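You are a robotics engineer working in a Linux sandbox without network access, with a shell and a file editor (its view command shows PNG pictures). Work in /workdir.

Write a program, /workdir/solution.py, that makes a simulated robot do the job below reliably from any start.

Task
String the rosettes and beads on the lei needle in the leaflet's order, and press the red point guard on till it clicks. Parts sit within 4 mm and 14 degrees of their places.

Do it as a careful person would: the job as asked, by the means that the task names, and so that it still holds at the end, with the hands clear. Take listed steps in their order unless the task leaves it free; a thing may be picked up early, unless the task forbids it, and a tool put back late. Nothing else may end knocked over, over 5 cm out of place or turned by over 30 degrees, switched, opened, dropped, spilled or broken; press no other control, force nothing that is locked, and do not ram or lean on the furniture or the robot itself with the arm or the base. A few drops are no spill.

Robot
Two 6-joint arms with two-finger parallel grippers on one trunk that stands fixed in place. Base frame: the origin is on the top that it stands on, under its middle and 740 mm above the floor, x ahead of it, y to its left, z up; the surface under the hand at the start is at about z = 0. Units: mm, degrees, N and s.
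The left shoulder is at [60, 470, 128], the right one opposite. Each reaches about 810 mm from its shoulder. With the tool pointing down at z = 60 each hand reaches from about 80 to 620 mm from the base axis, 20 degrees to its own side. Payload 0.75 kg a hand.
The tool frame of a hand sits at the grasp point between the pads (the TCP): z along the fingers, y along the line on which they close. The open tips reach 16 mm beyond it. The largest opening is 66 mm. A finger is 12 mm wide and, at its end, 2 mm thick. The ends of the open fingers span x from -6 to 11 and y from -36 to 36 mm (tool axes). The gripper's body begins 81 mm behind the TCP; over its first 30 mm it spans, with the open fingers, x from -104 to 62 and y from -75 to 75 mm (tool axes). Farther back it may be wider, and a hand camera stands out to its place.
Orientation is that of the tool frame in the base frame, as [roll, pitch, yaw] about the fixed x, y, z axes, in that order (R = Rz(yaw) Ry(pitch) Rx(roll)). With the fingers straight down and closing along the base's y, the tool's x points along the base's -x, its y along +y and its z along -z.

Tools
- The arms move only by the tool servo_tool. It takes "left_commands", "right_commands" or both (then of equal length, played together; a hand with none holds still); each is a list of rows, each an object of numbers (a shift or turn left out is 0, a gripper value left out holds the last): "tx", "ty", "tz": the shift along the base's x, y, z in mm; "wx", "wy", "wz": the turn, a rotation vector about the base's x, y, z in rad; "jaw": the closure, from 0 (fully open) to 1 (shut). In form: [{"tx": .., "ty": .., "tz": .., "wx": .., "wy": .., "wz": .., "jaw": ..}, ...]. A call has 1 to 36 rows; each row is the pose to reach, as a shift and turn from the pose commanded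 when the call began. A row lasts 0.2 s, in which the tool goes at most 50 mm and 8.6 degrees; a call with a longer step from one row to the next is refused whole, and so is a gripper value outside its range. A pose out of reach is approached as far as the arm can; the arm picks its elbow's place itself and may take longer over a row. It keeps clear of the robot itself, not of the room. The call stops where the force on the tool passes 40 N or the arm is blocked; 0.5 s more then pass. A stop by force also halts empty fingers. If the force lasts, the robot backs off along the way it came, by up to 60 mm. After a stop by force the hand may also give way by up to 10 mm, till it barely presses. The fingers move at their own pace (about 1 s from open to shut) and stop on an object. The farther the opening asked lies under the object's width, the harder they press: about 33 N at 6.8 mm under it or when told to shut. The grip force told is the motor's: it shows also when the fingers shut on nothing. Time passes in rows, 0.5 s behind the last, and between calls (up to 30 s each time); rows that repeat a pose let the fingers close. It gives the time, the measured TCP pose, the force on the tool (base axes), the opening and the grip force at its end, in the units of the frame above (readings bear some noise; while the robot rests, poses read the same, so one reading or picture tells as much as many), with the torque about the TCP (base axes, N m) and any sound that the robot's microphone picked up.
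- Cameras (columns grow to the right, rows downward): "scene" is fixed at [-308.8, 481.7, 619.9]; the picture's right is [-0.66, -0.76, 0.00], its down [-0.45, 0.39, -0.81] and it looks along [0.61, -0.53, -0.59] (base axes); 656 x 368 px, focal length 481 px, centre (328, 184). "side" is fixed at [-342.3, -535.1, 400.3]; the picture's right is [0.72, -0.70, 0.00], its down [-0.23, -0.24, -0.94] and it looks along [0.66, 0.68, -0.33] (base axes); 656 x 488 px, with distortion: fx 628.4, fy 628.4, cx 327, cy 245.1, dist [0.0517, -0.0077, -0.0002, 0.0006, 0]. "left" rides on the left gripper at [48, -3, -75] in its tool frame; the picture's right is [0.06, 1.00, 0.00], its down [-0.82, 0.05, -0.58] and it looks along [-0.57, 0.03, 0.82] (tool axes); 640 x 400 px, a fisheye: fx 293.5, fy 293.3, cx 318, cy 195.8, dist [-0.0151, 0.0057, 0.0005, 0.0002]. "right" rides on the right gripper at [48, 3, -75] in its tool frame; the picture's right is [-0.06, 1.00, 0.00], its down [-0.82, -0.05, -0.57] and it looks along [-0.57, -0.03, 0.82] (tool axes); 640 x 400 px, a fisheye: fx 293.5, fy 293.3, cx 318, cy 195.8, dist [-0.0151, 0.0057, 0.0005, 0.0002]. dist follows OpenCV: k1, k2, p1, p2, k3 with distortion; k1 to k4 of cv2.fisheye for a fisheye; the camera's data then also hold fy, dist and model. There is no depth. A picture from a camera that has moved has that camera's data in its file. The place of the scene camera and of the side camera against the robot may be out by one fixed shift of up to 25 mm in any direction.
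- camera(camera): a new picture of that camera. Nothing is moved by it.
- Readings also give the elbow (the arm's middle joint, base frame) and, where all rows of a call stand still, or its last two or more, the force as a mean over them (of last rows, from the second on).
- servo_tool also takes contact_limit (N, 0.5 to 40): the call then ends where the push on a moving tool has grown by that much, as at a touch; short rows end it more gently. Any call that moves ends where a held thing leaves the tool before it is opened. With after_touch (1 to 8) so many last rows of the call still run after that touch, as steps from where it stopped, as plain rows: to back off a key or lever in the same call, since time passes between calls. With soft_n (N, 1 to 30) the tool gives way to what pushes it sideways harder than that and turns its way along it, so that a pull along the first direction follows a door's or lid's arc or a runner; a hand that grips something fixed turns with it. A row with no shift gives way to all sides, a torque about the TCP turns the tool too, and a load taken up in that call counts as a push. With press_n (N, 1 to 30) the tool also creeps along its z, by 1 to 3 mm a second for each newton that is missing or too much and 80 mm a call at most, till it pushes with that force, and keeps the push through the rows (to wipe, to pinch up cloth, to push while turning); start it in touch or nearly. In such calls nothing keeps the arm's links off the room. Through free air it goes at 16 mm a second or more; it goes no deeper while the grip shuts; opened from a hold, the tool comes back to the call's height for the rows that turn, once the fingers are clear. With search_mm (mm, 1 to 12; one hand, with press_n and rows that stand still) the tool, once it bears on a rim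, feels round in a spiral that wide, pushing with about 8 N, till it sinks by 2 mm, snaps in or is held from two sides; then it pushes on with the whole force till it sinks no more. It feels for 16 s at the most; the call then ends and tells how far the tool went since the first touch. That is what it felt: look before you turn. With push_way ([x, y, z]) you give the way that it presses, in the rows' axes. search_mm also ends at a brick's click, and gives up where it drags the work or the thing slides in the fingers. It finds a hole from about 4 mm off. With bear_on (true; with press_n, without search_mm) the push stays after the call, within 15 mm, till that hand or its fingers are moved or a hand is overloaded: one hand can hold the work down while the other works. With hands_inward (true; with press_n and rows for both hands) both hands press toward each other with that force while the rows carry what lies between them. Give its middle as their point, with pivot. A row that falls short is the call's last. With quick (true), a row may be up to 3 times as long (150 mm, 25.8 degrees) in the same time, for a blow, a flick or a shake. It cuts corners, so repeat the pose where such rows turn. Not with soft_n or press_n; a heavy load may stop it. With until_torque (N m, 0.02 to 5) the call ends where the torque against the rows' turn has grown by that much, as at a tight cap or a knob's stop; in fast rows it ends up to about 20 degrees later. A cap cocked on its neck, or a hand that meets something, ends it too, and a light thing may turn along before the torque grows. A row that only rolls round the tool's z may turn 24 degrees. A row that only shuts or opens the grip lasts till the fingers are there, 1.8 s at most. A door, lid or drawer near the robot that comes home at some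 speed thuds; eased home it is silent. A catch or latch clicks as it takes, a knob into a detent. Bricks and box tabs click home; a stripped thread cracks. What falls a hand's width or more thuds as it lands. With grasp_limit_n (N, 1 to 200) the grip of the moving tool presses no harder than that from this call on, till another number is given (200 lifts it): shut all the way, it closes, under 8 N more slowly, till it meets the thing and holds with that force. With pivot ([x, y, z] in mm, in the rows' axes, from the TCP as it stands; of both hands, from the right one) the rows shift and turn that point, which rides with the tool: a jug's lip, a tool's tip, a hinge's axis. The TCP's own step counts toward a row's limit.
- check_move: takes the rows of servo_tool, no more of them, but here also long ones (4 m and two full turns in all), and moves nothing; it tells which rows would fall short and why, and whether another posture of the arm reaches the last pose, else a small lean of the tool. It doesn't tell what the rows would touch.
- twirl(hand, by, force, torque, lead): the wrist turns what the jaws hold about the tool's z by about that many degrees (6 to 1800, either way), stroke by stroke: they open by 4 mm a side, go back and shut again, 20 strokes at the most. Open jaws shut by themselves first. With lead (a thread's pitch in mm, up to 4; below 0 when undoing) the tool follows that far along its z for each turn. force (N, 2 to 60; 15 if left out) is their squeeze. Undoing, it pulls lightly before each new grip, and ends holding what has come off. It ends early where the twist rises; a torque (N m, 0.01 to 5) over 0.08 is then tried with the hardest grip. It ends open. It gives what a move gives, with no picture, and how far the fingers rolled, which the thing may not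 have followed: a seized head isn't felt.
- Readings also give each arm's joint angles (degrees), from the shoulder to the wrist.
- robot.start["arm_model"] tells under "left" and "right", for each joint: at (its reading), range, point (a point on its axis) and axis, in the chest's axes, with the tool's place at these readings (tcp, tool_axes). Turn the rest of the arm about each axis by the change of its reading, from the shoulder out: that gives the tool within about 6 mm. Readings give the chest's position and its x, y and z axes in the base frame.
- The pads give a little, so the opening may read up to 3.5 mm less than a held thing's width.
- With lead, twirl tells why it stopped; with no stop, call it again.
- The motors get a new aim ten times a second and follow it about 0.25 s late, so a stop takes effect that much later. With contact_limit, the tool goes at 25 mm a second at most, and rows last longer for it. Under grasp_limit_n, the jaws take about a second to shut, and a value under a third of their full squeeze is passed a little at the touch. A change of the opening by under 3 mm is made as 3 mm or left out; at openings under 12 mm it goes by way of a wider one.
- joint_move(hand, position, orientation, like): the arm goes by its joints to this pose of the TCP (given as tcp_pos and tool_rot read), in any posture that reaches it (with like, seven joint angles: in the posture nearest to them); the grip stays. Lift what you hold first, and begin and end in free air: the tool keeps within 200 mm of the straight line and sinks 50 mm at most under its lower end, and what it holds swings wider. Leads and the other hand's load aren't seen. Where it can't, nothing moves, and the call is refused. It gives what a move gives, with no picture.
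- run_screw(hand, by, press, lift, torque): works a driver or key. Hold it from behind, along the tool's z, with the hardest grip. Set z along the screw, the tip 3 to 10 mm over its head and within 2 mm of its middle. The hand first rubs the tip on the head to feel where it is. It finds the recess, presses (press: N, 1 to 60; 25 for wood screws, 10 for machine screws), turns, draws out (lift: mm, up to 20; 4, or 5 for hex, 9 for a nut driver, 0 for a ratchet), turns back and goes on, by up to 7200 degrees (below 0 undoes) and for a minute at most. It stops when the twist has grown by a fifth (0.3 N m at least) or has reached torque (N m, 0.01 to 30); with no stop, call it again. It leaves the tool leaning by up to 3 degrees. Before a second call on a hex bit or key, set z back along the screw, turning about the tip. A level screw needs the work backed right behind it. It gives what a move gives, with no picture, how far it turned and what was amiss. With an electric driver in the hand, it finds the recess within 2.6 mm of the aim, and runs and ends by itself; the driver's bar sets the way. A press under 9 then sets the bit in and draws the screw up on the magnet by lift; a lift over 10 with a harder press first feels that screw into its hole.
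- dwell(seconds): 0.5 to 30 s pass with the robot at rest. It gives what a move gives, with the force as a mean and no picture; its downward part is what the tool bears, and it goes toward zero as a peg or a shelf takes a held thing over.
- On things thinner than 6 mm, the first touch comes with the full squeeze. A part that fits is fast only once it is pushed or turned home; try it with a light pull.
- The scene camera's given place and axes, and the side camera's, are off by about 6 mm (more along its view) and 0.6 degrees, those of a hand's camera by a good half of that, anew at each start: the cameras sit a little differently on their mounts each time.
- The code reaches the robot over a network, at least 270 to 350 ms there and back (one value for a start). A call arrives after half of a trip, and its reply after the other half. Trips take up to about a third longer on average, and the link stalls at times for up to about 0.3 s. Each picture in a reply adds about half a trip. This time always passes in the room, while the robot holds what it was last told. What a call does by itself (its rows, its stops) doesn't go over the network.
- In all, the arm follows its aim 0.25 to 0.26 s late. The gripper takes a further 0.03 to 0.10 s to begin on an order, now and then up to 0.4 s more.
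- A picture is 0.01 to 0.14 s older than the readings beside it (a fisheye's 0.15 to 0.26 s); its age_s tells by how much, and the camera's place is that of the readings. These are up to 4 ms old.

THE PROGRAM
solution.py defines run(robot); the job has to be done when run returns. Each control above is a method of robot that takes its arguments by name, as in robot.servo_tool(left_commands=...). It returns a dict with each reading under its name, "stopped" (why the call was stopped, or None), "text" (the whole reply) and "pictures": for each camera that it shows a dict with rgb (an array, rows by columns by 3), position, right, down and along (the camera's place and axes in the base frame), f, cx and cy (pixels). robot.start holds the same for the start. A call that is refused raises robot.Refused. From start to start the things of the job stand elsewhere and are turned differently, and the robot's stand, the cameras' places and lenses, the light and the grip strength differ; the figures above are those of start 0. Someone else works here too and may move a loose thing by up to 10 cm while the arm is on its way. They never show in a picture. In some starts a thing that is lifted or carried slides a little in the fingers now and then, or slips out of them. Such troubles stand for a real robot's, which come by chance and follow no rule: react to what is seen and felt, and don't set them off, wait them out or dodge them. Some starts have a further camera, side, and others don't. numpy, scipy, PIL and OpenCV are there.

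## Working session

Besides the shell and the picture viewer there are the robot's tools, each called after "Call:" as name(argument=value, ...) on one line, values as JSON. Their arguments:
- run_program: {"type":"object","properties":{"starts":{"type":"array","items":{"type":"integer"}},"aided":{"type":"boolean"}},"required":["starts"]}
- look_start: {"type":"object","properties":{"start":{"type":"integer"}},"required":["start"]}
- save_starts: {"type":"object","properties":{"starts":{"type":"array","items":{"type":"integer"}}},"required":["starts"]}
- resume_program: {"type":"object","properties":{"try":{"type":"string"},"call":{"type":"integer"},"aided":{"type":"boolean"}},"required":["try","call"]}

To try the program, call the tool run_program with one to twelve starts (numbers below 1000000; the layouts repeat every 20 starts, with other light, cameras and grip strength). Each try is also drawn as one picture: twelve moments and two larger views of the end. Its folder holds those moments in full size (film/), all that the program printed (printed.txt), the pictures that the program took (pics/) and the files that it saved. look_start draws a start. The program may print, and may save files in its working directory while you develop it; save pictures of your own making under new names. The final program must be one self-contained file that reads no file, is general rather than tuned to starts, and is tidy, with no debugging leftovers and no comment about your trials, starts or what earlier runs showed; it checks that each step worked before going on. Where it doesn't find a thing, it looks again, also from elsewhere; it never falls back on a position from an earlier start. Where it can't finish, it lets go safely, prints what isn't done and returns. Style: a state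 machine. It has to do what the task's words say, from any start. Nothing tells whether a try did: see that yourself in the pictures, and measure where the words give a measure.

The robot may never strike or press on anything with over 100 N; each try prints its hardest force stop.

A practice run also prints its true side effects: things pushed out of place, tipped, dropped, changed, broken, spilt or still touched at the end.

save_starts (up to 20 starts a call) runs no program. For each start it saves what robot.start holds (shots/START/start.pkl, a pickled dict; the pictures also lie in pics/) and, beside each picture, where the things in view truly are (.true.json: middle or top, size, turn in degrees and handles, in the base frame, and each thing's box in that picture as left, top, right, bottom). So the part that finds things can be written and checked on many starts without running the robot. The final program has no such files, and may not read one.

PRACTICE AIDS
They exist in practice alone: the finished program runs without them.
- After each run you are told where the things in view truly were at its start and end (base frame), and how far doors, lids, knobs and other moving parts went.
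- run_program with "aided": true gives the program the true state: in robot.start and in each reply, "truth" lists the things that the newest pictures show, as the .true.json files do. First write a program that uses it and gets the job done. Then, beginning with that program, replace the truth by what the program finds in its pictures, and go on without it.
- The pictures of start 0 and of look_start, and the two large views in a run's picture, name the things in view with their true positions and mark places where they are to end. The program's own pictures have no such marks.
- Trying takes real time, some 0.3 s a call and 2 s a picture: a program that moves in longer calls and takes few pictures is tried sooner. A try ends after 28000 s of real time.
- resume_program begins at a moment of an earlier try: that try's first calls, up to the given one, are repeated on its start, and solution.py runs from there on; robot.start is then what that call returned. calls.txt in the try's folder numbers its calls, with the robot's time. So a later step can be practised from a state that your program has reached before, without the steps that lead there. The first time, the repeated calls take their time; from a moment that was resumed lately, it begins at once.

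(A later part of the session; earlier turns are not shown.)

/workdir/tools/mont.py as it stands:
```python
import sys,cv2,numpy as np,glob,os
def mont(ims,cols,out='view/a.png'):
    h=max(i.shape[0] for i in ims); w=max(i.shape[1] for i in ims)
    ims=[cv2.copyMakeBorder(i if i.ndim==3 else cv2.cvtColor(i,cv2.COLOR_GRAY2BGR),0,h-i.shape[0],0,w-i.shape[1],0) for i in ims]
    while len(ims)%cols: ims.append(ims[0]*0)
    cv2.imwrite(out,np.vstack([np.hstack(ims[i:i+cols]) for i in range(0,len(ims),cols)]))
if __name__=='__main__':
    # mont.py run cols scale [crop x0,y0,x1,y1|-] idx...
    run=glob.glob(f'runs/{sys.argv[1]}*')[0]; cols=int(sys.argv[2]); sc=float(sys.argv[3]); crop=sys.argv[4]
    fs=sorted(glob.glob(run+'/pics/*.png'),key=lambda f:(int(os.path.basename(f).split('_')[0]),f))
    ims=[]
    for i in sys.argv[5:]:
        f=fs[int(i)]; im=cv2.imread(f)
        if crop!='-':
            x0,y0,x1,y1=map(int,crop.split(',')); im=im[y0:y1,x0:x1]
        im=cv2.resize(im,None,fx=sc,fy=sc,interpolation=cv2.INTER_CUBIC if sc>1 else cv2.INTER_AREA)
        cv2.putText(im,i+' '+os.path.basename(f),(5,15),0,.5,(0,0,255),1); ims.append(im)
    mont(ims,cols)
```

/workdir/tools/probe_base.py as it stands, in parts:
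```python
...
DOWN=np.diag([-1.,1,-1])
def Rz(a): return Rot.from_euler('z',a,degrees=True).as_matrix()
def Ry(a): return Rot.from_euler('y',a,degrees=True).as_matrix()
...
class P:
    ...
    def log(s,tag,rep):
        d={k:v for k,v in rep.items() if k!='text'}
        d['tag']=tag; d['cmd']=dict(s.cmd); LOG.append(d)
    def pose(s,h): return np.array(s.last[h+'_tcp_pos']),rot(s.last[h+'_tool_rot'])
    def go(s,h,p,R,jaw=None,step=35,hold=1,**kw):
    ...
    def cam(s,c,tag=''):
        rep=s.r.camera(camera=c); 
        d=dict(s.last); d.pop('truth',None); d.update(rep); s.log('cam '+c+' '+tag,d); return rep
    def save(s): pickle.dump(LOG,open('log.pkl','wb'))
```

```bash
cd /workdir; python3 - <<'E'
import pickle,glob,numpy as np,os,json
from scipy.spatial.transform import Rotation as Rot
np.set_printoptions(suppress=True,linewidth=200)
for s in sorted(map(int,os.listdir('shots'))):
    d=pickle.load(open(f'shots/{s}/start.pkl','rb'))
    o=[]
    for h in ('left','right'):
        R=Rot.from_euler('xyz',d[h+'_tool_rot'],degrees=True).as_matrix(); p=np.array(d[h+'_tcp_pos']); c=d['pictures'][h]
        o.append(f"{(R.T@(c['position']-p)).round(0)} {(R.T@c['along']).round(2)} f{c['f']} {c['cx']} {c['rgb'].shape[:2]}")
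    st=[t['centre'][:2] for t in json.load(open(f'shots/{s}/pics/000_scene.true.json'))['things'] if t['name']=='needle stand']
    print(s,len(d['pictures']),o[0],'|',o[1][:38],d['arm_model']['left']['point'][0],d['chest position'][2],d['pictures']['scene']['f'],st)
E
```

```text
0 4 [ 47.  -2. -75.] [-0.57  0.03  0.82] f293.5 318.0 (400, 640) | [ 49.   3. -74.] [-0.57 -0.03  0.82] f [60.0, 470.0, -48.0] 128.0 481.0 [[210.0, 50.0]]
1 4 [ 47.  -2. -75.] [-0.57  0.03  0.82] f293.5 318.0 (400, 640) | [ 49.   4. -74.] [-0.57 -0.03  0.82] f [60.0, 470.0, -48.0] 128.1 505.5 [[260.0, -100.0]]
2 4 [ 48.  -4. -75.] [-0.57  0.03  0.82] f293.5 318.0 (400, 640) | [ 47.   3. -74.] [-0.57 -0.03  0.82] f [60.0, 470.0, -48.0] 128.0 467.8 [[210.0, 0.0]]
3 4 [ 49.  -3. -75.] [-0.57  0.04  0.82] f293.5 318.0 (400, 640) | [ 48.   2. -74.] [-0.57 -0.03  0.82] f [60.0, 470.0, -48.0] 128.1 415.2 [[210.0, 50.0]]
4 4 [ 47.  -3. -75.] [-0.57  0.03  0.82] f293.5 318.0 (400, 640) | [ 48.   4. -74.] [-0.57 -0.03  0.82] f [60.0, 470.0, -48.0] 128.1 443.2 [[210.0, -50.0]]
5 4 [ 49.  -3. -75.] [-0.57  0.04  0.82] f293.5 318.0 (400, 640) | [ 47.   2. -74.] [-0.57 -0.03  0.82] f [60.0, 470.0, -48.0] 128.0 425.6 [[210.0, 0.0]]
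6 4 [ 48.  -4. -75.] [-0.57  0.03  0.82] f293.5 318.0 (400, 640) | [ 47.   4. -74.] [-0.57 -0.04  0.82] f [60.0, 470.0, -48.0] 128.1 406.6 [[210.0, 50.0]]
7 4 [ 47.  -3. -75.] [-0.57  0.03  0.82] f293.5 318.0 (400, 640) | [ 48.   4. -74.] [-0.57 -0.03  0.82] f [60.0, 470.0, -48.0] 128.1 472.5 [[260.0, -50.0]]
8 4 [ 47.  -3. -75.] [-0.57  0.03  0.82] f293.5 318.0 (400, 640) | [ 49.   3. -74.] [-0.57 -0.03  0.82] f [60.0, 470.0, -48.0] 127.9 471.6 [[260.0, -50.0]]
9 4 [ 49.  -3. -75.] [-0.58  0.03  0.82] f293.5 318.0 (400, 640) | [ 47.   2. -74.] [-0.57 -0.04  0.82] f [60.0, 470.0, -48.0] 128.0 431.1 [[210.0, 50.0]]
10 4 [ 49.  -3. -75.] [-0.57  0.04  0.82] f293.5 318.0 (400, 640) | [ 48.   2. -74.] [-0.57 -0.03  0.82] f [60.0, 470.0, -48.0] 127.9 400.2 [[310.0, 50.0]]
11 4 [ 49.  -2. -75.] [-0.57  0.03  0.82] f293.5 318.0 (400, 640) | [ 48.   2. -74.] [-0.57 -0.03  0.82] f [60.0, 470.0, -48.0] 128.0 505.5 [[210.0, 0.0]]
12 4 [ 48.  -2. -75.] [-0.57  0.04  0.82] f293.5 318.0 (400, 640) | [ 49.   2. -74.] [-0.57 -0.03  0.82] f [60.0, 470.0, -48.0] 127.9 457.6 [[260.0, 50.0]]
13 4 [ 48.  -4. -75.] [-0.57  0.03  0.82] f293.5 318.0 (400, 640) | [ 47.   4. -74.] [-0.57 -0.04  0.82] f [60.0, 470.0, -48.0] 128.1 430.5 [[310.0, -100.0]]
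14 4 [ 47.  -4. -75.] [-0.57  0.04  0.82] f293.5 318.0 (400, 640) | [ 48.   4. -74.] [-0.57 -0.03  0.82] f [60.0, 470.0, -48.0] 128.1 475.9 [[160.0, 0.0]]
15 4 [ 48.  -2. -75.] [-0.57  0.03  0.82] f293.5 318.0 (400, 640) | [ 48.   2. -74.] [-0.57 -0.03  0.82] f [60.0, 470.0, -48.0] 128.0 373.9 [[310.0, 50.0]]
16 4 [ 47.  -4. -75.] [-0.57  0.04  0.82] f293.5 318.0 (400, 640) | [ 48.   4. -74.] [-0.57 -0.03  0.82] f [60.0, 470.0, -48.0] 127.7 369.5 [[210.0, 50.0]]
17 4 [ 47.  -3. -75.] [-0.58  0.03  0.82] f293.5 318.0 (400, 640) | [ 49.   4. -74.] [-0.58 -0.03  0.82] f [60.0, 470.0, -48.0] 127.8 505.5 [[210.0, 0.0]]
18 4 [ 49.  -2. -75.] [-0.57  0.03  0.82] f293.5 318.0 (400, 640) | [ 48.   2. -74.] [-0.57 -0.03  0.82] f [60.0, 470.0, -48.0] 128.0 459.9 [[210.0, 0.0]]
19 4 [ 47.  -3. -75.] [-0.57  0.03  0.82] f293.5 318.0 (400, 640) | [ 48.   4. -74.] [-0.57 -0.04  0.82] f [60.0, 470.0, -48.0] 128.1 459.2 [[210.0, 0.0]]
100 4 [ 47.  -3. -75.] [-0.57  0.03  0.82] f293.5 318.0 (400, 640) | [ 49.   4. -74.] [-0.57 -0.03  0.82] f [60.0, 470.0, -48.0] 128.0 505.5 [[210.0, 50.0]]
221 4 [ 49.  -2. -75.] [-0.57  0.03  0.82] f293.5 318.0 (400, 640) | [ 48.   3. -74.] [-0.57 -0.04  0.82] f [60.0, 470.0, -48.0] 127.9 477.3 [[260.0, -100.0]]
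342 4 [ 49.  -2. -75.] [-0.57  0.03  0.82] f293.5 318.0 (400, 640) | [ 48.   2. -74.] [-0.58 -0.03  0.82] f [60.0, 470.0, -48.0] 128.0 480.8 [[210.0, 0.0]]
463 4 [ 48.  -2. -75.] [-0.57  0.04  0.82] f293.5 318.0 (400, 640) | [ 48.   2. -74.] [-0.57 -0.03  0.82] f [60.0, 470.0, -48.0] 128.2 451.7 [[210.0, 50.0]]
584 4 [ 48.  -2. -75.] [-0.57  0.04  0.82] f293.5 318.0 (400, 640) | [ 49.   2. -74.] [-0.57 -0.03  0.82] f [60.0, 470.0, -48.0] 128.0 462.1 [[210.0, -50.0]]
705 4 [ 48.  -3. -75.] [-0.57  0.03  0.82] f293.5 318.0 (400, 640) | [ 47.   3. -74.] [-0.57 -0.03  0.82] f [60.0, 470.0, -48.0] 127.9 447.8 [[210.0, 0.0]]
826 4 [ 47.  -2. -75.] [-0.57  0.03  0.82] f293.5 318.0 (400, 640) | [ 49.   3. -74.] [-0.57 -0.03  0.82] f [60.0, 470.0, -48.0] 128.0 409.6 [[210.0, 50.0]]
947 4 [ 49.  -3. -75.] [-0.57  0.03  0.82] f293.5 318.0 (400, 640) | [ 47.   2. -74.] [-0.57 -0.03  0.82] f [60.0, 470.0, -48.0] 127.9 499.8 [[260.0, -50.0]]
1068 4 [ 49.  -4. -75.] [-0.57  0.03  0.82] f293.5 318.0 (400, 640) | [ 47.   3. -74.] [-0.57 -0.04  0.82] f [60.0, 470.0, -48.0] 128.0 505.5 [[260.0, -50.0]]
1189 4 [ 47.  -3. -75.] [-0.57  0.04  0.82] f293.5 318.0 (400, 640) | [ 48.   4. -74.] [-0.57 -0.03  0.82] f [60.0, 470.0, -48.0] 128.2 500.0 [[210.0, 50.0]]
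1310 4 [ 49.  -4. -75.] [-0.57  0.04  0.82] f293.5 318.0 (400, 640) | [ 47.   3. -74.] [-0.57 -0.03  0.82] f [60.0, 470.0, -48.0] 128.0 469.9 [[310.0, 50.0]]
1431 4 [ 47.  -3. -75.] [-0.57  0.03  0.82] f293.5 318.0 (400, 640) | [ 48.   4. -74.] [-0.57 -0.04  0.82] f [60.0, 470.0, -48.0] 128.0 505.5 [[210.0, 0.0]]
1552 4 [ 47.  -3. -75.] [-0.57  0.03  0.82] f293.5 318.0 (400, 640) | [ 49.   4. -74.] [-0.58 -0.03  0.82] f [60.0, 470.0, -48.0] 128.0 439.5 [[260.0, 50.0]]
1673 4 [ 47.  -2. -75.] [-0.57  0.03  0.82] f293.5 318.0 (400, 640) | [ 48.   3. -74.] [-0.57 -0.04  0.82] f [60.0, 470.0, -48.0] 128.0 420.4 [[310.0, -100.0]]
1794 4 [ 49.  -3. -75.] [-0.57  0.04  0.82] f293.5 318.0 (400, 640) | [ 47.   2. -74.] [-0.57 -0.03  0.82] f [60.0, 470.0, -48.0] 128.0 449.3 [[160.0, 0.0]]
1915 4 [ 48.  -4. -75.] [-0.57  0.03  0.82] f293.5 318.0 (400, 640) | [ 48.   4. -74.] [-0.57 -0.03  0.82] f [60.0, 470.0, -48.0] 128.1 439.2 [[310.0, 50.0]]
2036 4 [ 48.  -4. -75.] [-0.57  0.04  0.82] f293.5 318.0 (400, 640) | [ 48.   4. -74.] [-0.57 -0.03  0.82] f [60.0, 470.0, -48.0] 128.0 495.3 [[210.0, 50.0]]
2157 4 [ 49.  -2. -75.] [-0.57  0.03  0.82] f293.5 318.0 (400, 640) | [ 48.   2. -74.] [-0.57 -0.03  0.82] f [60.0, 470.0, -48.0] 128.0 454.9 [[210.0, 0.0]]
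2278 4 [ 49.  -4. -75.] [-0.57  0.03  0.82] f293.5 318.0 (400, 640) | [ 47.   3. -74.] [-0.57 -0.03  0.82] f [60.0, 470.0, -48.0] 128.0 383.9 [[210.0, 0.0]]
2399 4 [ 47.  -3. -75.] [-0.57  0.03  0.82] f293.5 318.0 (400, 640) | [ 48.   4. -74.] [-0.57 -0.03  0.82] f [60.0, 470.0, -48.0] 127.9 505.5 [[210.0, 0.0]]
```

```bash
cd /workdir; cat > tools/lib.py <<'E'
import numpy as np, pickle, glob, cv2, sys
from scipy.spatial.transform import Rotation as Rot
np.set_printoptions(suppress=True,linewidth=200,precision=3)
def rot(r): return Rot.from_euler('xyz',r,degrees=True).as_matrix()
def rv(w): return Rot.from_rotvec(w).as_matrix()
def vr(R): return Rot.from_matrix(R).as_rotvec()
J=[0,1,3,4,5,6]
class Kin:
    def __init__(s,start,h):
        m=start['arm_model'][h]; c=np.array(start['chest position'])
        s.q0=np.radians(m['at'])[J]; s.pt=np.array(m['point'])[J]+c; s.ax=np.array(m['axis'])[J]; s.ax/=np.linalg.norm(s.ax,axis=1)[:,None]
        s.p0=np.array(m['tcp'])+c; u,_,v=np.linalg.svd(np.array(m['tool_axes']).T); s.R0=u@v
    def fk(s,q,jac=False):
        R=np.eye(3); t=np.zeros(3); A=[];P=[]
        for i in range(6):
            a=R@s.ax[i]; p=R@s.pt[i]+t; A.append(a);P.append(p)
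            Q=rv(a*(q[i]-s.q0[i])); R=Q@R; t=Q@(t-p)+p
        p=R@s.p0+t; R=R@s.R0
        if jac: return p,R,np.array([np.r_[np.cross(a,p-b),a] for a,b in zip(A,P)]).T
        return p,R
    def ik(s,p,R,q):
        q=np.array(q,float)
        for _ in range(30):
            a,B,Jm=s.fk(q,True); e=np.r_[p-a,vr(R@B.T)]; d=np.linalg.solve(Jm,e); q+=d*min(1,.3/max(abs(d).max(),1e-9))
            if abs(d).max()<1e-8: break
        return q
def project(c,P):
    M=np.array([c['right'],c['down'],c['along']]); X=(np.asarray(P,float)-c['position'])@M.T
    return proj_cam(c,X)
def proj_cam(c,X):
    if c.get('model')=='fisheye':
        r=np.hypot(X[...,0],X[...,1])+1e-12; th=np.arctan2(r,X[...,2]); k=c['dist']; t2=th*th
        d=th*(1+t2*(k[0]+t2*(k[1]+t2*(k[2]+t2*k[3]))))/r
        return np.stack([c['f']*X[...,0]*d+c['cx'],c['fy']*X[...,1]*d+c['cy']],-1)
    x=X[...,0]/X[...,2]; y=X[...,1]/X[...,2]
    if 'dist' in c:
        k1,k2,p1,p2,k3=c['dist']; r2=x*x+y*y; g=1+r2*(k1+r2*(k2+r2*k3))
        x,y=x*g+2*p1*x*y+p2*(r2+2*x*x),y*g+p1*(r2+2*y*y)+2*p2*x*y
    return np.stack([c['f']*x+c['cx'],c.get('fy',c['f'])*y+c['cy']],-1)
def rays_cam(c,uv):
    uv=np.asarray(uv,float); x=(uv[...,0]-c['cx'])/c['f']; y=(uv[...,1]-c['cy'])/c['fy']
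    d=np.hypot(x,y)+1e-12; th=d.copy(); k=c['dist']
    for _ in range(8):
        t2=th*th; th=d/(1+t2*(k[0]+t2*(k[1]+t2*(k[2]+t2*k[3]))))
    s=np.sin(th)/d
    return np.stack([x*s,y*s,np.cos(th)],-1)
def load(run): return pickle.load(open(glob.glob(f'/workdir/runs/{run}*')[0]+'/log.pkl','rb'))
E
python3 - <<'E'
import sys; sys.path.insert(0,'tools')
from lib import *
L=load('002')
K={h:Kin(L[0],h) for h in('left','right')}
prev={}
for e in L:
    if not e['tag'].startswith('go'): continue
    h=e['tag'][3:]; k=K[h]; q=np.radians(e[h+'_joint angles'])[J]
    p,R=k.fk(q); pr=np.array(e[h+'_tcp_pos']); Rr=rot(e[h+'_tool_rot'])
    qm=k.ik(pr,Rr,q); qc=k.ik(*e['cmd'][h],q)
    print(h[0],(pr-p).round(1),np.degrees(qm-q).round(2),'lag',np.degrees(qm-qc).round(2),'dq',np.degrees(qm-prev.get(h,qm)).round(2)); prev[h]=qm
E
```

```text
l [ 0.2  0.2 -0.4] [-0.03  0.09 -0.02 -0.03  0.07 -0.07] lag [ 0.16 -0.04 -0.17 -0.07  0.42  0.05] dq [0. 0. 0. 0. 0. 0.]
l [0.1 0.1 0.1] [-0.05 -0.   -0.01  0.02  0.   -0.07] lag [-0.   -0.36 -0.44 -0.22  0.77  0.02] dq [11.08 -8.29 14.81 -0.15 -6.76 11.2 ]
l [-0.  -0.3  0.4] [-0.03 -0.01 -0.08  0.1   0.05 -0.17] lag [ 0.01 -1.95  0.05 -0.04  1.04  0.12] dq [  0.02   2.29  12.83   0.19 -15.96   0.1 ]
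l [ 0.4 -0.1  0.5] [-0.04  0.02 -0.11 -0.01  0.06 -0.05] lag [ 0.05 -1.67  1.39  0.15  0.42 -0.01] dq [-11.2    8.53  -6.94   0.19  -0.59 -11.37]
l [0.4 0.  0.1] [-0.06 -0.04  0.03 -0.   -0.11  0.  ] lag [ 0.03 -1.71  0.16  0.15  0.7   0.04] dq [-0.02  4.55  4.34  0.   -9.87  0.05]
l [ 0.4 -0.1  0. ] [-0.06  0.04 -0.06  0.04  0.   -0.07] lag [-0.17 -1.18  1.2   0.09  0.03 -0.11] dq [  8.69  10.88 -12.29  -0.06   2.31   8.73]
l [ 0.4  0.5 -0.2] [-0.07  0.05 -0.04 -0.05  0.11 -0.07] lag [ 0.2  -0.57  1.24  0.11 -0.47  0.16] dq [ -1.8   11.01 -15.28   0.01   4.41  -1.9 ]
l [ 0.5  0.  -0.1] [-0.08  0.06 -0.08  0.06  0.03 -0.07] lag [-0.33 -1.07  1.5   0.12 -0.24 -0.37] dq [ 3.09  4.41 -7.54  0.01  3.12  3.09]
l [0.2 0.1 0.1] [-0.02  0.02 -0.05 -0.    0.03  0.05] lag [-0.07 -0.04  0.29  0.05  0.02  0.03] dq [  0.25  -2.75 -28.37  -0.06  31.19   0.43]
l [ 0.2  0.2 -0.4] [-0.01 -0.04  0.12 -0.07 -0.1   0.03] lag [-0.01  1.25 -0.67 -0.21  0.3  -0.14] dq [14.42 -0.25  1.37 -0.26 -0.53 14.18]
l [ 0.4 -0.2 -0.2] [-0.05  0.05 -0.04  0.04 -0.02 -0.01] lag [-0.05  1.46 -0.97 -0.21  0.39  0.03] dq [-0.05 -0.31  4.33  0.   -4.02  0.16]
l [-0.3 -0.   0.2] [ 0.03 -0.04  0.01  0.01 -0.01 -0.03] lag [ 0.43  0.99 -0.24 -0.24 -0.09  0.41] dq [-0.12 -0.09  0.16 -0.03 -0.29 -0.22]
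l [ 0.1  0.1 -0.6] [-0.05 -0.02  0.14  0.07 -0.12  0.  ] lag [ 0.47  0.83  0.01 -0.18 -0.05  0.46] dq [-0.08 -0.08  0.13  0.06  0.08 -0.07]
l [-0.3  0.1 -0.4] [ 0.    0.01  0.05  0.07  0.03 -0.05] lag [ 0.54  0.78  0.03 -0.18 -0.03  0.53] dq [-0.05  0.03 -0.09 -0.    0.06 -0.05]
l [ 0.2 -0.1  0.4] [-0.05  0.04 -0.13  0.06  0.08  0.  ] lag [ 0.41  0.73  0.08 -0.18 -0.02  0.4 ] dq [-0.25  0.02 -0.07 -0.    0.05 -0.25]
l [0.3 0.  0.5] [-0.08 -0.05 -0.02  0.1  -0.04 -0.03] lag [ 0.26  0.72  0.07 -0.15 -0.1   0.25] dq [-0.03 -0.09  0.11  0.03 -0.12 -0.03]
l [ 0.4 -0.  -0.4] [-0.04  0.    0.08  0.   -0.11  0.  ] lag [ 0.18  0.75  0.05 -0.24 -0.14  0.16] dq [ 0.04 -0.05  0.09 -0.09 -0.08  0.03]
l [ 0.5 -0.1  0.1] [-0.08 -0.03  0.01  0.06 -0.09 -0.03] lag [ 0.02  0.8   0.16 -0.18 -0.18  0.01] dq [-0.04 -0.03  0.23  0.06 -0.08 -0.03]
l [ 0.2  0.1 -0. ] [-0.03  0.03 -0.03 -0.02  0.02 -0.07] lag [ 0.15  0.    0.02  0.14 -0.02  0.15] dq [-23.95 -29.74  32.36   0.32  -3.39 -23.94]
r [ 0.3 -0.2  0. ] [-0.07  0.03 -0.03 -0.01  0.03 -0.  ] lag [ 0.27 -0.24 -0.43 -0.14  0.66  0.28] dq [0. 0. 0. 0. 0. 0.]
r [0.6 0.2 0.2] [-0.11  0.05 -0.09  0.09 -0.01 -0.05] lag [ 0.03 -1.45 -0.08 -0.05  0.75  0.05] dq [ -0.24   4.33  14.84   0.09 -19.94  -0.25]
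r [ 0.2 -0.2 -0.4] [-0.06  0.1  -0.02  0.   -0.    0.04] lag [ 0.07 -1.89 -0.06 -0.14  1.09  0.14] dq [ 0.05  2.65  3.28 -0.08 -5.99  0.09]
r [-0.1 -0.  -0.3] [-0.02  0.07 -0.03  0.06  0.06 -0.04] lag [-0.05 -0.88  0.28 -0.08  0.67  0.29] dq [  0.54  12.67 -14.12   0.06   2.37   0.81]
r [ 0.1 -0.  -0.2] [-0.05  0.03 -0.01  0.05 -0.01 -0.04] lag [ 0.24  0.08  0.34 -0.4   0.18  0.61] dq [22.57 -1.94 -2.57 -0.31  5.03 22.6 ]
r [ 0.2  0.1 -0.1] [-0.05  0.01  0.    0.02 -0.06 -0.04] lag [ 1.2  -1.66 -0.11 -0.33  1.1   1.29] dq [-10.1  -22.32  30.71   0.07  -9.65 -10.39]
r [ 0.   0.1 -0.2] [-0.08  0.04  0.    0.09 -0.03 -0.01] lag [ 0.87 -0.46  0.25 -0.25  0.4   0.79] dq [ -0.33  -9.07 -20.3    0.07  30.22  -0.47]
```

```bash
cd /workdir; cat tools/probe_base.py > solution.py; cat >> solution.py <<'E'
import sys; sys.path.insert(0,'/workdir/tools')
from lib import Kin,J
def run(robot):
    p=P(robot); k=Kin(robot.start,'left')
    # look at the left gripper with the right camera
    p.go('left',[260,170,280],DOWN)
    p.go('right',[280,-120,330],Rz(90)@Ry(-45)@DOWN); p.cam('right')
    p.go('left',[260,170,280],DOWN,jaw=1,hold=6); p.cam('right'); p.cam('left')
    p.go('left',[260,170,280],Rz(-90)@DOWN,jaw=0.7,hold=6); p.cam('right'); p.cam('left')
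    p.go('left',[260,170,280],Rz(-45)@DOWN,jaw=0.3,hold=6); p.cam('right'); p.cam('left'); p.cam('side'); p.cam('scene')
    p.go('right',[280,-220,300],DOWN)
    # joint steps
    R=Rz(-60)@Ry(-30)@DOWN
    p.go('left',[260,0,260],R,jaw=0)
    q=np.radians(p.last['left_joint angles'])[J]; qc=k.ik(*p.cmd['left'],q)
    def meas():
        return k.ik(*p.pose('left'),q)
    for j in (0,1,2,4):
        for d in [1.5,.5,.25,.25,.25,-.5,-.5,-.5,-.5,-.5,-.5,-.5,-.5,-.25,-.25,.5,.5,.5,.5,.5]:
            qc[j]+=np.radians(d); p.go('left',*k.fk(qc),hold=0)
            print('   J',j,d,'q',np.degrees(meas()).round(2),'lag',np.degrees(meas()-qc).round(2))
        p.last=robot.dwell(seconds=3); print('   dwell    q',np.degrees(meas()).round(2))
    p.save()
E
```

```text
(no output)
```

Call:
run_program(starts=[0], aided=true)

```text
start 0: the program ran to its end; ended at 122 s after 100 calls; force stops 0; side effects: none; picture: runs/004_start0/film.png
truly, at the start (base frame, mm): large black bead middle [265.0, -276.0, 20.0], turned 78.0 degrees; blue rosette middle [180.0, 335.0, 21.0], turned -90.0 degrees; purple bead middle [137.0, -42.0, 16.0], turned 47.0 degrees; pink rosette middle [180.0, 175.0, 21.0], turned -90.0 degrees; green bead middle [181.0, -295.0, 7.0], turned 61.0 degrees; white rosette middle [180.0, 255.0, 21.0], turned -90.0 degrees; large black bead middle [312.0, -226.0, 20.0], turned -68.0 degrees; pink rosette middle [270.0, 255.0, 21.0], turned -90.0 degrees; purple bead middle [386.0, 50.0, 7.0], turned 171.0 degrees; white rosette middle [270.0, 335.0, 21.0], turned -90.0 degrees; green bead middle [313.0, 82.0, 16.0], turned -11.0 degrees; blue rosette middle [270.0, 175.0, 21.0], turned -90.0 degrees; point guard middle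 [319.0, 134.0, 16.0], turned 54.0 degrees; lei needle board middle [245.0, 50.0, 12.0], turned -90.0 degrees; needle stand middle [210.0, 50.0, 103.0], turned -90.0 degrees; lei leaflet middle [532.0, 117.0, 133.0], turned -90.0 degrees
truly, at the end (base frame, mm): large black bead middle [265.0, -276.0, 20.0], turned 78.0 degrees; blue rosette middle [180.0, 335.0, 21.0], turned -90.0 degrees; purple bead middle [137.0, -42.0, 16.0], turned 47.0 degrees; pink rosette middle [180.0, 175.0, 21.0], turned -90.0 degrees; green bead middle [181.0, -295.0, 7.0], turned 61.0 degrees; white rosette middle [180.0, 255.0, 21.0], turned -90.0 degrees; large black bead middle [312.0, -226.0, 20.0], turned -68.0 degrees; pink rosette middle [270.0, 255.0, 21.0], turned -90.0 degrees; purple bead middle [386.0, 50.0, 7.0], turned 171.0 degrees; white rosette middle [270.0, 335.0, 21.0], turned -90.0 degrees; green bead middle [313.0, 82.0, 16.0], turned -11.0 degrees; blue rosette middle [270.0, 175.0, 21.0], turned -90.0 degrees; point guard middle [319.0, 134.0, 16.0], turned 54.0 degrees; needle stand middle [210.0, 50.0, 103.0], turned -90.0 degrees; lei needle board middle [245.0, 50.0, 12.0], turned -90.0 degrees; lei leaflet middle [532.0, 117.0, 133.0], turned -90.0 degrees
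 -0.61]
left t 107.2 cmd [253.    0.  246.9] err [-2.2  2.  -4.3] [ 0.4  1.2 -0.3] F [-1.5, 1.5, -1.8] w 66.0 None []
   J 4 -0.5 q [69.02 11.1  77.   -3.45 65.34  8.84] lag [-0.31 -0.04  0.59  1.28  0.26 -0.62]
left t 108.2 cmd [253.4  -1.5 247.7] err [-1.7  1.4 -4. ] [ 0.2  0.9 -0.3] F [-1.0, 1.1, 0.4] w 66.0 None []
   J 4 -0.5 q [69.09 11.07 77.07 -3.68 64.52  8.9 ] lag [-0.25 -0.07  0.66  1.06 -0.07 -0.57]
left t 109.2 cmd [253.9  -2.9 248.5] err [-2.4  2.1 -4.4] [ 0.5  1.2 -0.3] F [-0.5, 0.4, -1.0] w 66.0 None []
   J 4 -0.5 q [69.08 11.11 76.97 -3.53 64.46  8.91] lag [-0.25 -0.03  0.56  1.21  0.37 -0.55]
left t 110.1 cmd [254.4  -4.4 249.4] err [-2.3  1.9 -4.3] [ 0.4  1.2 -0.3] F [-0.6, 1.2, 0.4] w 66.0 None []
   J 4 -0.5 q [69.08 11.1  76.99 -3.52 63.85  8.9 ] lag [-0.26 -0.04  0.58  1.22  0.26 -0.57]
left t 111.1 cmd [254.9  -5.8 250.2] err [-1.9  1.8 -4.3] [ 0.4  1.2 -0.3] F [-0.9, 0.0, 0.0] w 66.0 None []
   J 4 -0.5 q [69.02 11.13 76.95 -3.46 63.34  8.81] lag [-0.31 -0.01  0.54  1.28  0.25 -0.65]
left t 112.1 cmd [255.1  -6.5 250.7] err [-2.1  2.4 -4.7] [ 0.6  1.2 -0.3] F [-0.5, 1.5, -0.3] w 66.0 None []
   J 4 -0.25 q [69.03 11.09 77.02 -3.49 63.21  8.83] lag [-0.3  -0.05  0.61  1.25  0.37 -0.63]
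left t 113.1 cmd [255.4  -7.3 251.1] err [-1.7  1.  -3.5] [ 0.2  1.  -0.3] F [-0.1, -0.7, 1.0] w 66.0 None []
   J 4 -0.25 q [69.04 11.12 76.9  -3.5  62.59  8.84] lag [-0.29 -0.02  0.49  1.24  0.01 -0.63]
left t 114.1 cmd [254.9  -5.8 250.2] err [-1.4 -0.1 -2.9] [-0.2  0.9 -0.3] F [0.3, -0.5, 0.6] w 66.0 None []
   J 4 0.5 q [69.04 11.09 76.97 -3.48 62.66  8.83] lag [-0.29 -0.05  0.55  1.25 -0.43 -0.64]
left t 115.1 cmd [254.4  -4.4 249.4] err [-1.2  1.2 -3.7] [ 0.3  0.9 -0.3] F [-0.9, 1.7, -0.5] w 66.0 None []
   J 4 0.5 q [69.06 11.14 76.91 -3.73 63.61  8.88] lag [-0.27  0.    0.49  1.01  0.02 -0.59]
left t 116.2 cmd [253.9  -2.9 248.5] err [-1.   0.7 -3.6] [ 0.1  0.9 -0.3] F [-1.0, 0.5, -1.1] w 66.0 None []
   J 4 0.5 q [69.03 11.18 76.88 -3.64 63.99  8.82] lag [-0.31  0.04  0.47  1.1  -0.1  -0.65]
left t 117.2 cmd [253.4  -1.5 247.7] err [-0.7 -0.2 -3.1] [-0.2  0.7 -0.3] F [-0.1, 0.5, 0.3] w 66.0 None []
   J 4 0.5 q [69.07 11.14 76.96 -3.76 64.07  8.91] lag [-0.26 -0.    0.55  0.98 -0.52 -0.56]
left t 118.2 cmd [253.    0.  246.9] err [-1.7  0.4 -3.5] [ 0.   1.1 -0.3] F [-0.6, 0.6, -1.4] w 66.0 None []
   J 4 0.5 q [69.02 11.18 76.85 -3.41 64.99  8.81] lag [-0.32  0.04  0.44  1.33 -0.09 -0.66]
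   dwell    q [69.01 11.16 76.92 -3.41 64.95  8.81]
```

```bash
cd /workdir; grep '^   ' runs/003*/printed.txt; python3 tools/mont.py 003 3 1 - 4 5 6 7 8 9 10 11 12
```

```text
grep: runs/003*/printed.txt: No such file or directory
Traceback (most recent call last):
  File "/workdir/tools/mont.py", line 9, in <module>
    run=glob.glob(f'runs/{sys.argv[1]}*')[0]; cols=int(sys.argv[2]); sc=float(sys.argv[3]); crop=sys.argv[4]
        ~~~~~~~~~~~~~~~~~~~~~~~~~~~~~~~~~^^^
IndexError: list index out of range
```

View /workdir/view/a.png

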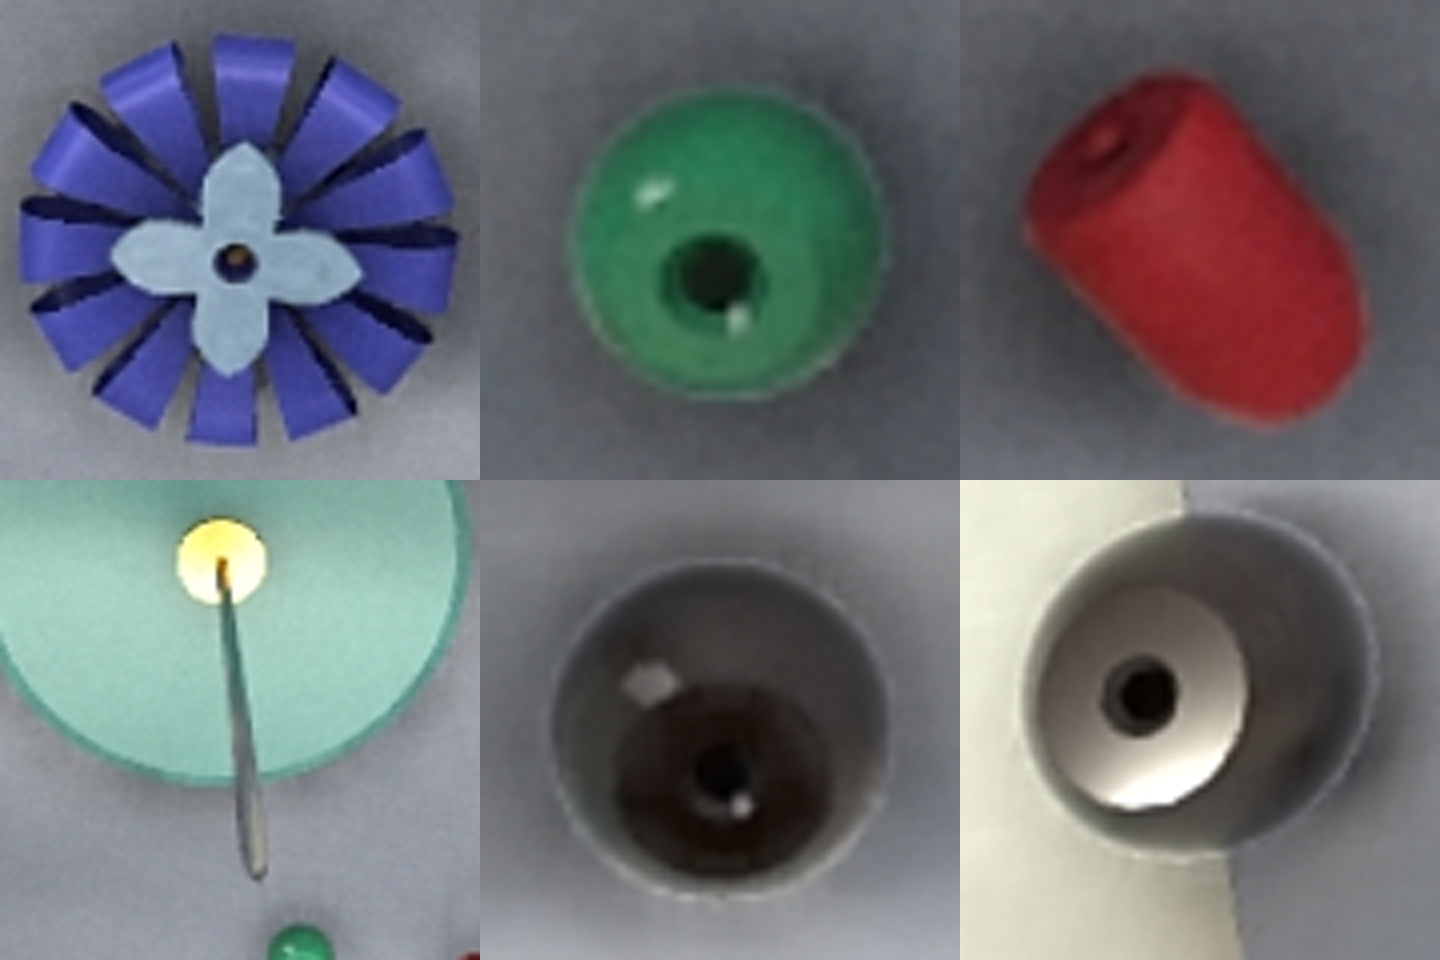

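```bash
cd /workdir; grep '^   ' runs/004*/printed.txt | cut -c1-110 | head -64; python3 tools/mont.py 004 3 1 - 4 5 6 7 8 9 10 11 12
```

```text
   J 0 1.5 q [69.35 10.26 76.16 -3.59 64.72  8.63] lag [-0.73 -0.13  0.5   1.14  0.38 -0.84]
   J 0 0.5 q [69.63 10.32 76.04 -3.31 64.74  8.4 ] lag [-0.95 -0.07  0.38  1.43  0.4  -1.07]
   J 0 0.25 q [70.   10.4  75.88 -3.32 64.62  8.37] lag [-0.83  0.01  0.22  1.41  0.28 -1.1 ]
   J 0 0.25 q [70.54 10.38 75.97 -3.76 64.4   8.69] lag [-0.54 -0.01  0.31  0.97  0.07 -0.78]
   J 0 0.25 q [70.72 10.33 76.06 -3.84 64.18  8.79] lag [-0.61 -0.07  0.39  0.89 -0.15 -0.68]
   J 0 -0.5 q [70.75 10.31 76.07 -3.69 64.17  8.66] lag [-0.08 -0.09  0.41  1.04 -0.16 -0.8 ]
   J 0 -0.5 q [70.3  10.33 76.11 -3.65 64.2   8.61] lag [-0.03 -0.06  0.45  1.09 -0.14 -0.86]
   J 0 -0.5 q [69.79 10.43 76.06 -3.74 64.57  8.73] lag [-0.05  0.04  0.4   1.    0.23 -0.74]
   J 0 -0.5 q [69.1  10.5  75.92 -3.49 64.51  8.36] lag [-0.23  0.11  0.25  1.25  0.17 -1.11]
   J 0 -0.5 q [68.68 10.45 75.99 -3.46 64.58  8.51] lag [-0.16  0.06  0.33  1.28  0.24 -0.96]
   J 0 -0.5 q [68.34 10.47 75.97 -3.6  64.6   8.62] lag [ 0.    0.08  0.3   1.13  0.27 -0.85]
   J 0 -0.5 q [67.82 10.4  76.09 -3.78 64.47  8.6 ] lag [-0.01  0.01  0.43  0.96  0.13 -0.87]
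   J 0 -0.5 q [67.28 10.43 76.06 -3.75 64.17  8.63] lag [-0.05  0.04  0.39  0.99 -0.17 -0.84]
   J 0 -0.25 q [67.17 10.45 75.98 -3.67 64.32  8.67] lag [ 0.09  0.05  0.32  1.07 -0.02 -0.79]
   J 0 -0.25 q [66.83 10.43 76.06 -3.64 64.35  8.63] lag [-0.    0.04  0.4   1.1   0.01 -0.84]
   J 0 0.5 q [66.82 10.43 76.09 -3.8  64.35  8.78] lag [-0.51  0.04  0.42  0.94  0.01 -0.69]
   J 0 0.5 q [67.41 10.47 76.   -3.78 64.4   8.93] lag [-0.43  0.07  0.34  0.95  0.06 -0.53]
   J 0 0.5 q [67.85 10.43 76.1  -3.7  64.31  8.94] lag [-0.48  0.04  0.44  1.04 -0.02 -0.53]
   J 0 0.5 q [68.27 10.51 76.04 -3.66 64.6   8.94] lag [-0.57  0.11  0.37  1.08  0.27 -0.53]
   J 0 0.5 q [68.9  10.47 76.07 -3.78 64.63  9.02] lag [-0.43  0.08  0.41  0.95  0.29 -0.45]
   dwell    q [68.9  10.5  76.03 -3.73 64.63  8.91]
   J 1 1.5 q [68.89 11.22 76.16 -3.7  64.08  8.77] lag [-0.45 -0.68  0.5   1.04 -0.26 -0.7 ]
   J 1 0.5 q [68.87 12.16 76.1  -3.69 64.4   8.72] lag [-0.46 -0.23  0.44  1.05  0.06 -0.75]
   J 1 0.25 q [68.88 12.15 76.17 -3.73 64.15  8.75] lag [-0.45 -0.5   0.51  1.01 -0.18 -0.72]
   J 1 0.25 q [68.87 12.54 76.21 -3.82 64.24  8.72] lag [-0.46 -0.36  0.55  0.92 -0.09 -0.75]
   J 1 0.25 q [68.87 13.13 76.16 -3.79 64.61  8.74] lag [-0.46 -0.02  0.49  0.94  0.28 -0.73]
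   J 1 -0.5 q [68.89 13.17 76.05 -3.82 64.58  8.76] lag [-0.44  0.52  0.39  0.92  0.24 -0.7 ]
   J 1 -0.5 q [68.88 13.16 76.   -3.52 64.7   8.72] lag [-0.45  1.01  0.33  1.22  0.36 -0.75]
   J 1 -0.5 q [68.91 12.88 75.99 -3.59 64.59  8.76] lag [-0.42  1.24  0.33  1.15  0.25 -0.71]
   J 1 -0.5 q [68.89 12.19 75.99 -3.47 64.46  8.64] lag [-0.44  1.05  0.33  1.26  0.12 -0.83]
   J 1 -0.5 q [68.91 11.69 76.05 -3.63 64.63  8.7 ] lag [-0.42  1.04  0.38  1.11  0.29 -0.77]
   J 1 -0.5 q [68.87 11.14 75.96 -3.41 64.62  8.62] lag [-0.46  1.    0.29  1.32  0.28 -0.85]
   J 1 -0.5 q [68.94 10.66 75.95 -3.81 64.55  8.72] lag [-0.39  1.02  0.29  0.93  0.22 -0.74]
   J 1 -0.5 q [68.93  9.94 76.13 -3.78 64.18  8.74] lag [-0.41  0.8   0.47  0.96 -0.16 -0.73]
   J 1 -0.25 q [68.91  9.88 76.19 -3.62 64.37  8.66] lag [-0.42  0.99  0.53  1.11  0.03 -0.8 ]
   J 1 -0.25 q [68.9   9.52 76.16 -3.39 64.02  8.69] lag [-0.43  0.87  0.49  1.34 -0.32 -0.78]
   J 1 0.5 q [68.9   9.44 76.27 -3.53 64.21  8.67] lag [-0.43  0.3   0.6   1.21 -0.13 -0.79]
   J 1 0.5 q [68.93  9.49 76.21 -3.62 64.43  8.74] lag [-0.4  -0.15  0.55  1.12  0.1  -0.73]
   J 1 0.5 q [68.91  9.64 76.2  -3.61 64.29  8.73] lag [-0.42 -0.5   0.53  1.12 -0.04 -0.73]
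   J 1 0.5 q [68.93 10.09 76.17 -3.92 64.22  8.91] lag [-0.4  -0.55  0.5   0.82 -0.12 -0.56]
   J 1 0.5 q [69.07 10.71 76.37 -3.95 64.41  9.1 ] lag [-0.27 -0.44  0.71  0.79  0.08 -0.37]
   dwell    q [69.1  10.79 76.28 -3.95 64.52  9.13]
   J 2 1.5 q [69.11 10.84 77.44 -3.82 64.    9.07] lag [-0.22 -0.3   0.28  0.92 -0.34 -0.39]
   J 2 0.5 q [69.11 10.84 78.02 -4.03 63.96  9.12] lag [-0.22 -0.31  0.35  0.71 -0.37 -0.35]
   J 2 0.25 q [69.08 10.8  78.33 -3.87 63.86  9.04] lag [-0.26 -0.34  0.41  0.86 -0.47 -0.43]
   J 2 0.25 q [69.1  10.84 78.55 -3.99 64.02  9.04] lag [-0.24 -0.3   0.39  0.74 -0.31 -0.43]
   J 2 0.25 q [69.09 10.83 78.98 -3.89 63.9   9.1 ] lag [-0.24 -0.32  0.57  0.85 -0.44 -0.37]
   J 2 -0.5 q [69.13 10.88 78.85 -3.82 64.47  9.1 ] lag [-0.21 -0.26  0.93  0.92  0.13 -0.37]
   J 2 -0.5 q [69.13 10.84 78.63 -3.56 64.39  8.62] lag [-0.2  -0.3   1.22  1.18  0.05 -0.85]
   J 2 -0.5 q [69.14 10.9  77.96 -3.57 64.5   8.68] lag [-0.19 -0.24  1.04  1.17  0.16 -0.79]
   J 2 -0.5 q [69.1  10.84 77.7  -3.51 64.31  8.6 ] lag [-0.23 -0.3   1.28  1.22 -0.03 -0.87]
   J 2 -0.5 q [69.04 10.92 77.12 -3.43 64.39  8.48] lag [-0.29 -0.22  1.2   1.31  0.06 -0.99]
   J 2 -0.5 q [69.1  10.93 76.38 -3.51 64.32  8.6 ] lag [-0.23 -0.21  0.97  1.23 -0.01 -0.86]
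   J 2 -0.5 q [69.13 10.89 76.18 -3.59 64.17  8.65] lag [-0.2  -0.25  1.27  1.15 -0.17 -0.82]
   J 2 -0.5 q [69.1  10.99 75.37 -3.5  64.46  8.54] lag [-0.24 -0.15  0.96  1.23  0.13 -0.93]
   J 2 -0.25 q [69.16 11.   75.22 -3.64 64.31  8.72] lag [-0.18 -0.14  1.06  1.1  -0.02 -0.75]
   J 2 -0.25 q [69.12 11.   74.77 -3.54 64.45  8.62] lag [-0.21 -0.14  0.86  1.19  0.12 -0.85]
   J 2 0.5 q [69.07 11.05 74.69 -3.47 64.08  8.54] lag [-0.26 -0.09  0.27  1.26 -0.26 -0.93]
   J 2 0.5 q [69.11 11.04 74.97 -3.69 64.34  8.6 ] lag [-0.22 -0.11  0.06  1.05  0.   -0.87]
   J 2 0.5 q [69.1  10.96 75.77 -3.46 64.08  8.63] lag [-0.23 -0.18  0.36  1.27 -0.25 -0.84]
   J 2 0.5 q [69.11 10.99 76.02 -3.57 64.22  8.62] lag [-0.22 -0.15  0.11  1.16 -0.11 -0.85]
   J 2 0.5 q [69.09 11.01 76.88 -3.64 64.06  8.6 ] lag [-0.25 -0.13  0.46  1.1  -0.27 -0.87]
   dwell    q [69.08 11.04 76.93 -3.6  64.18  8.58]
   J 4 1.5 q [69.11 10.99 77.15 -3.76 65.14  8.87] lag [-0.23 -0.15  0.74  0.98 -0.7  -0.6 ]
```

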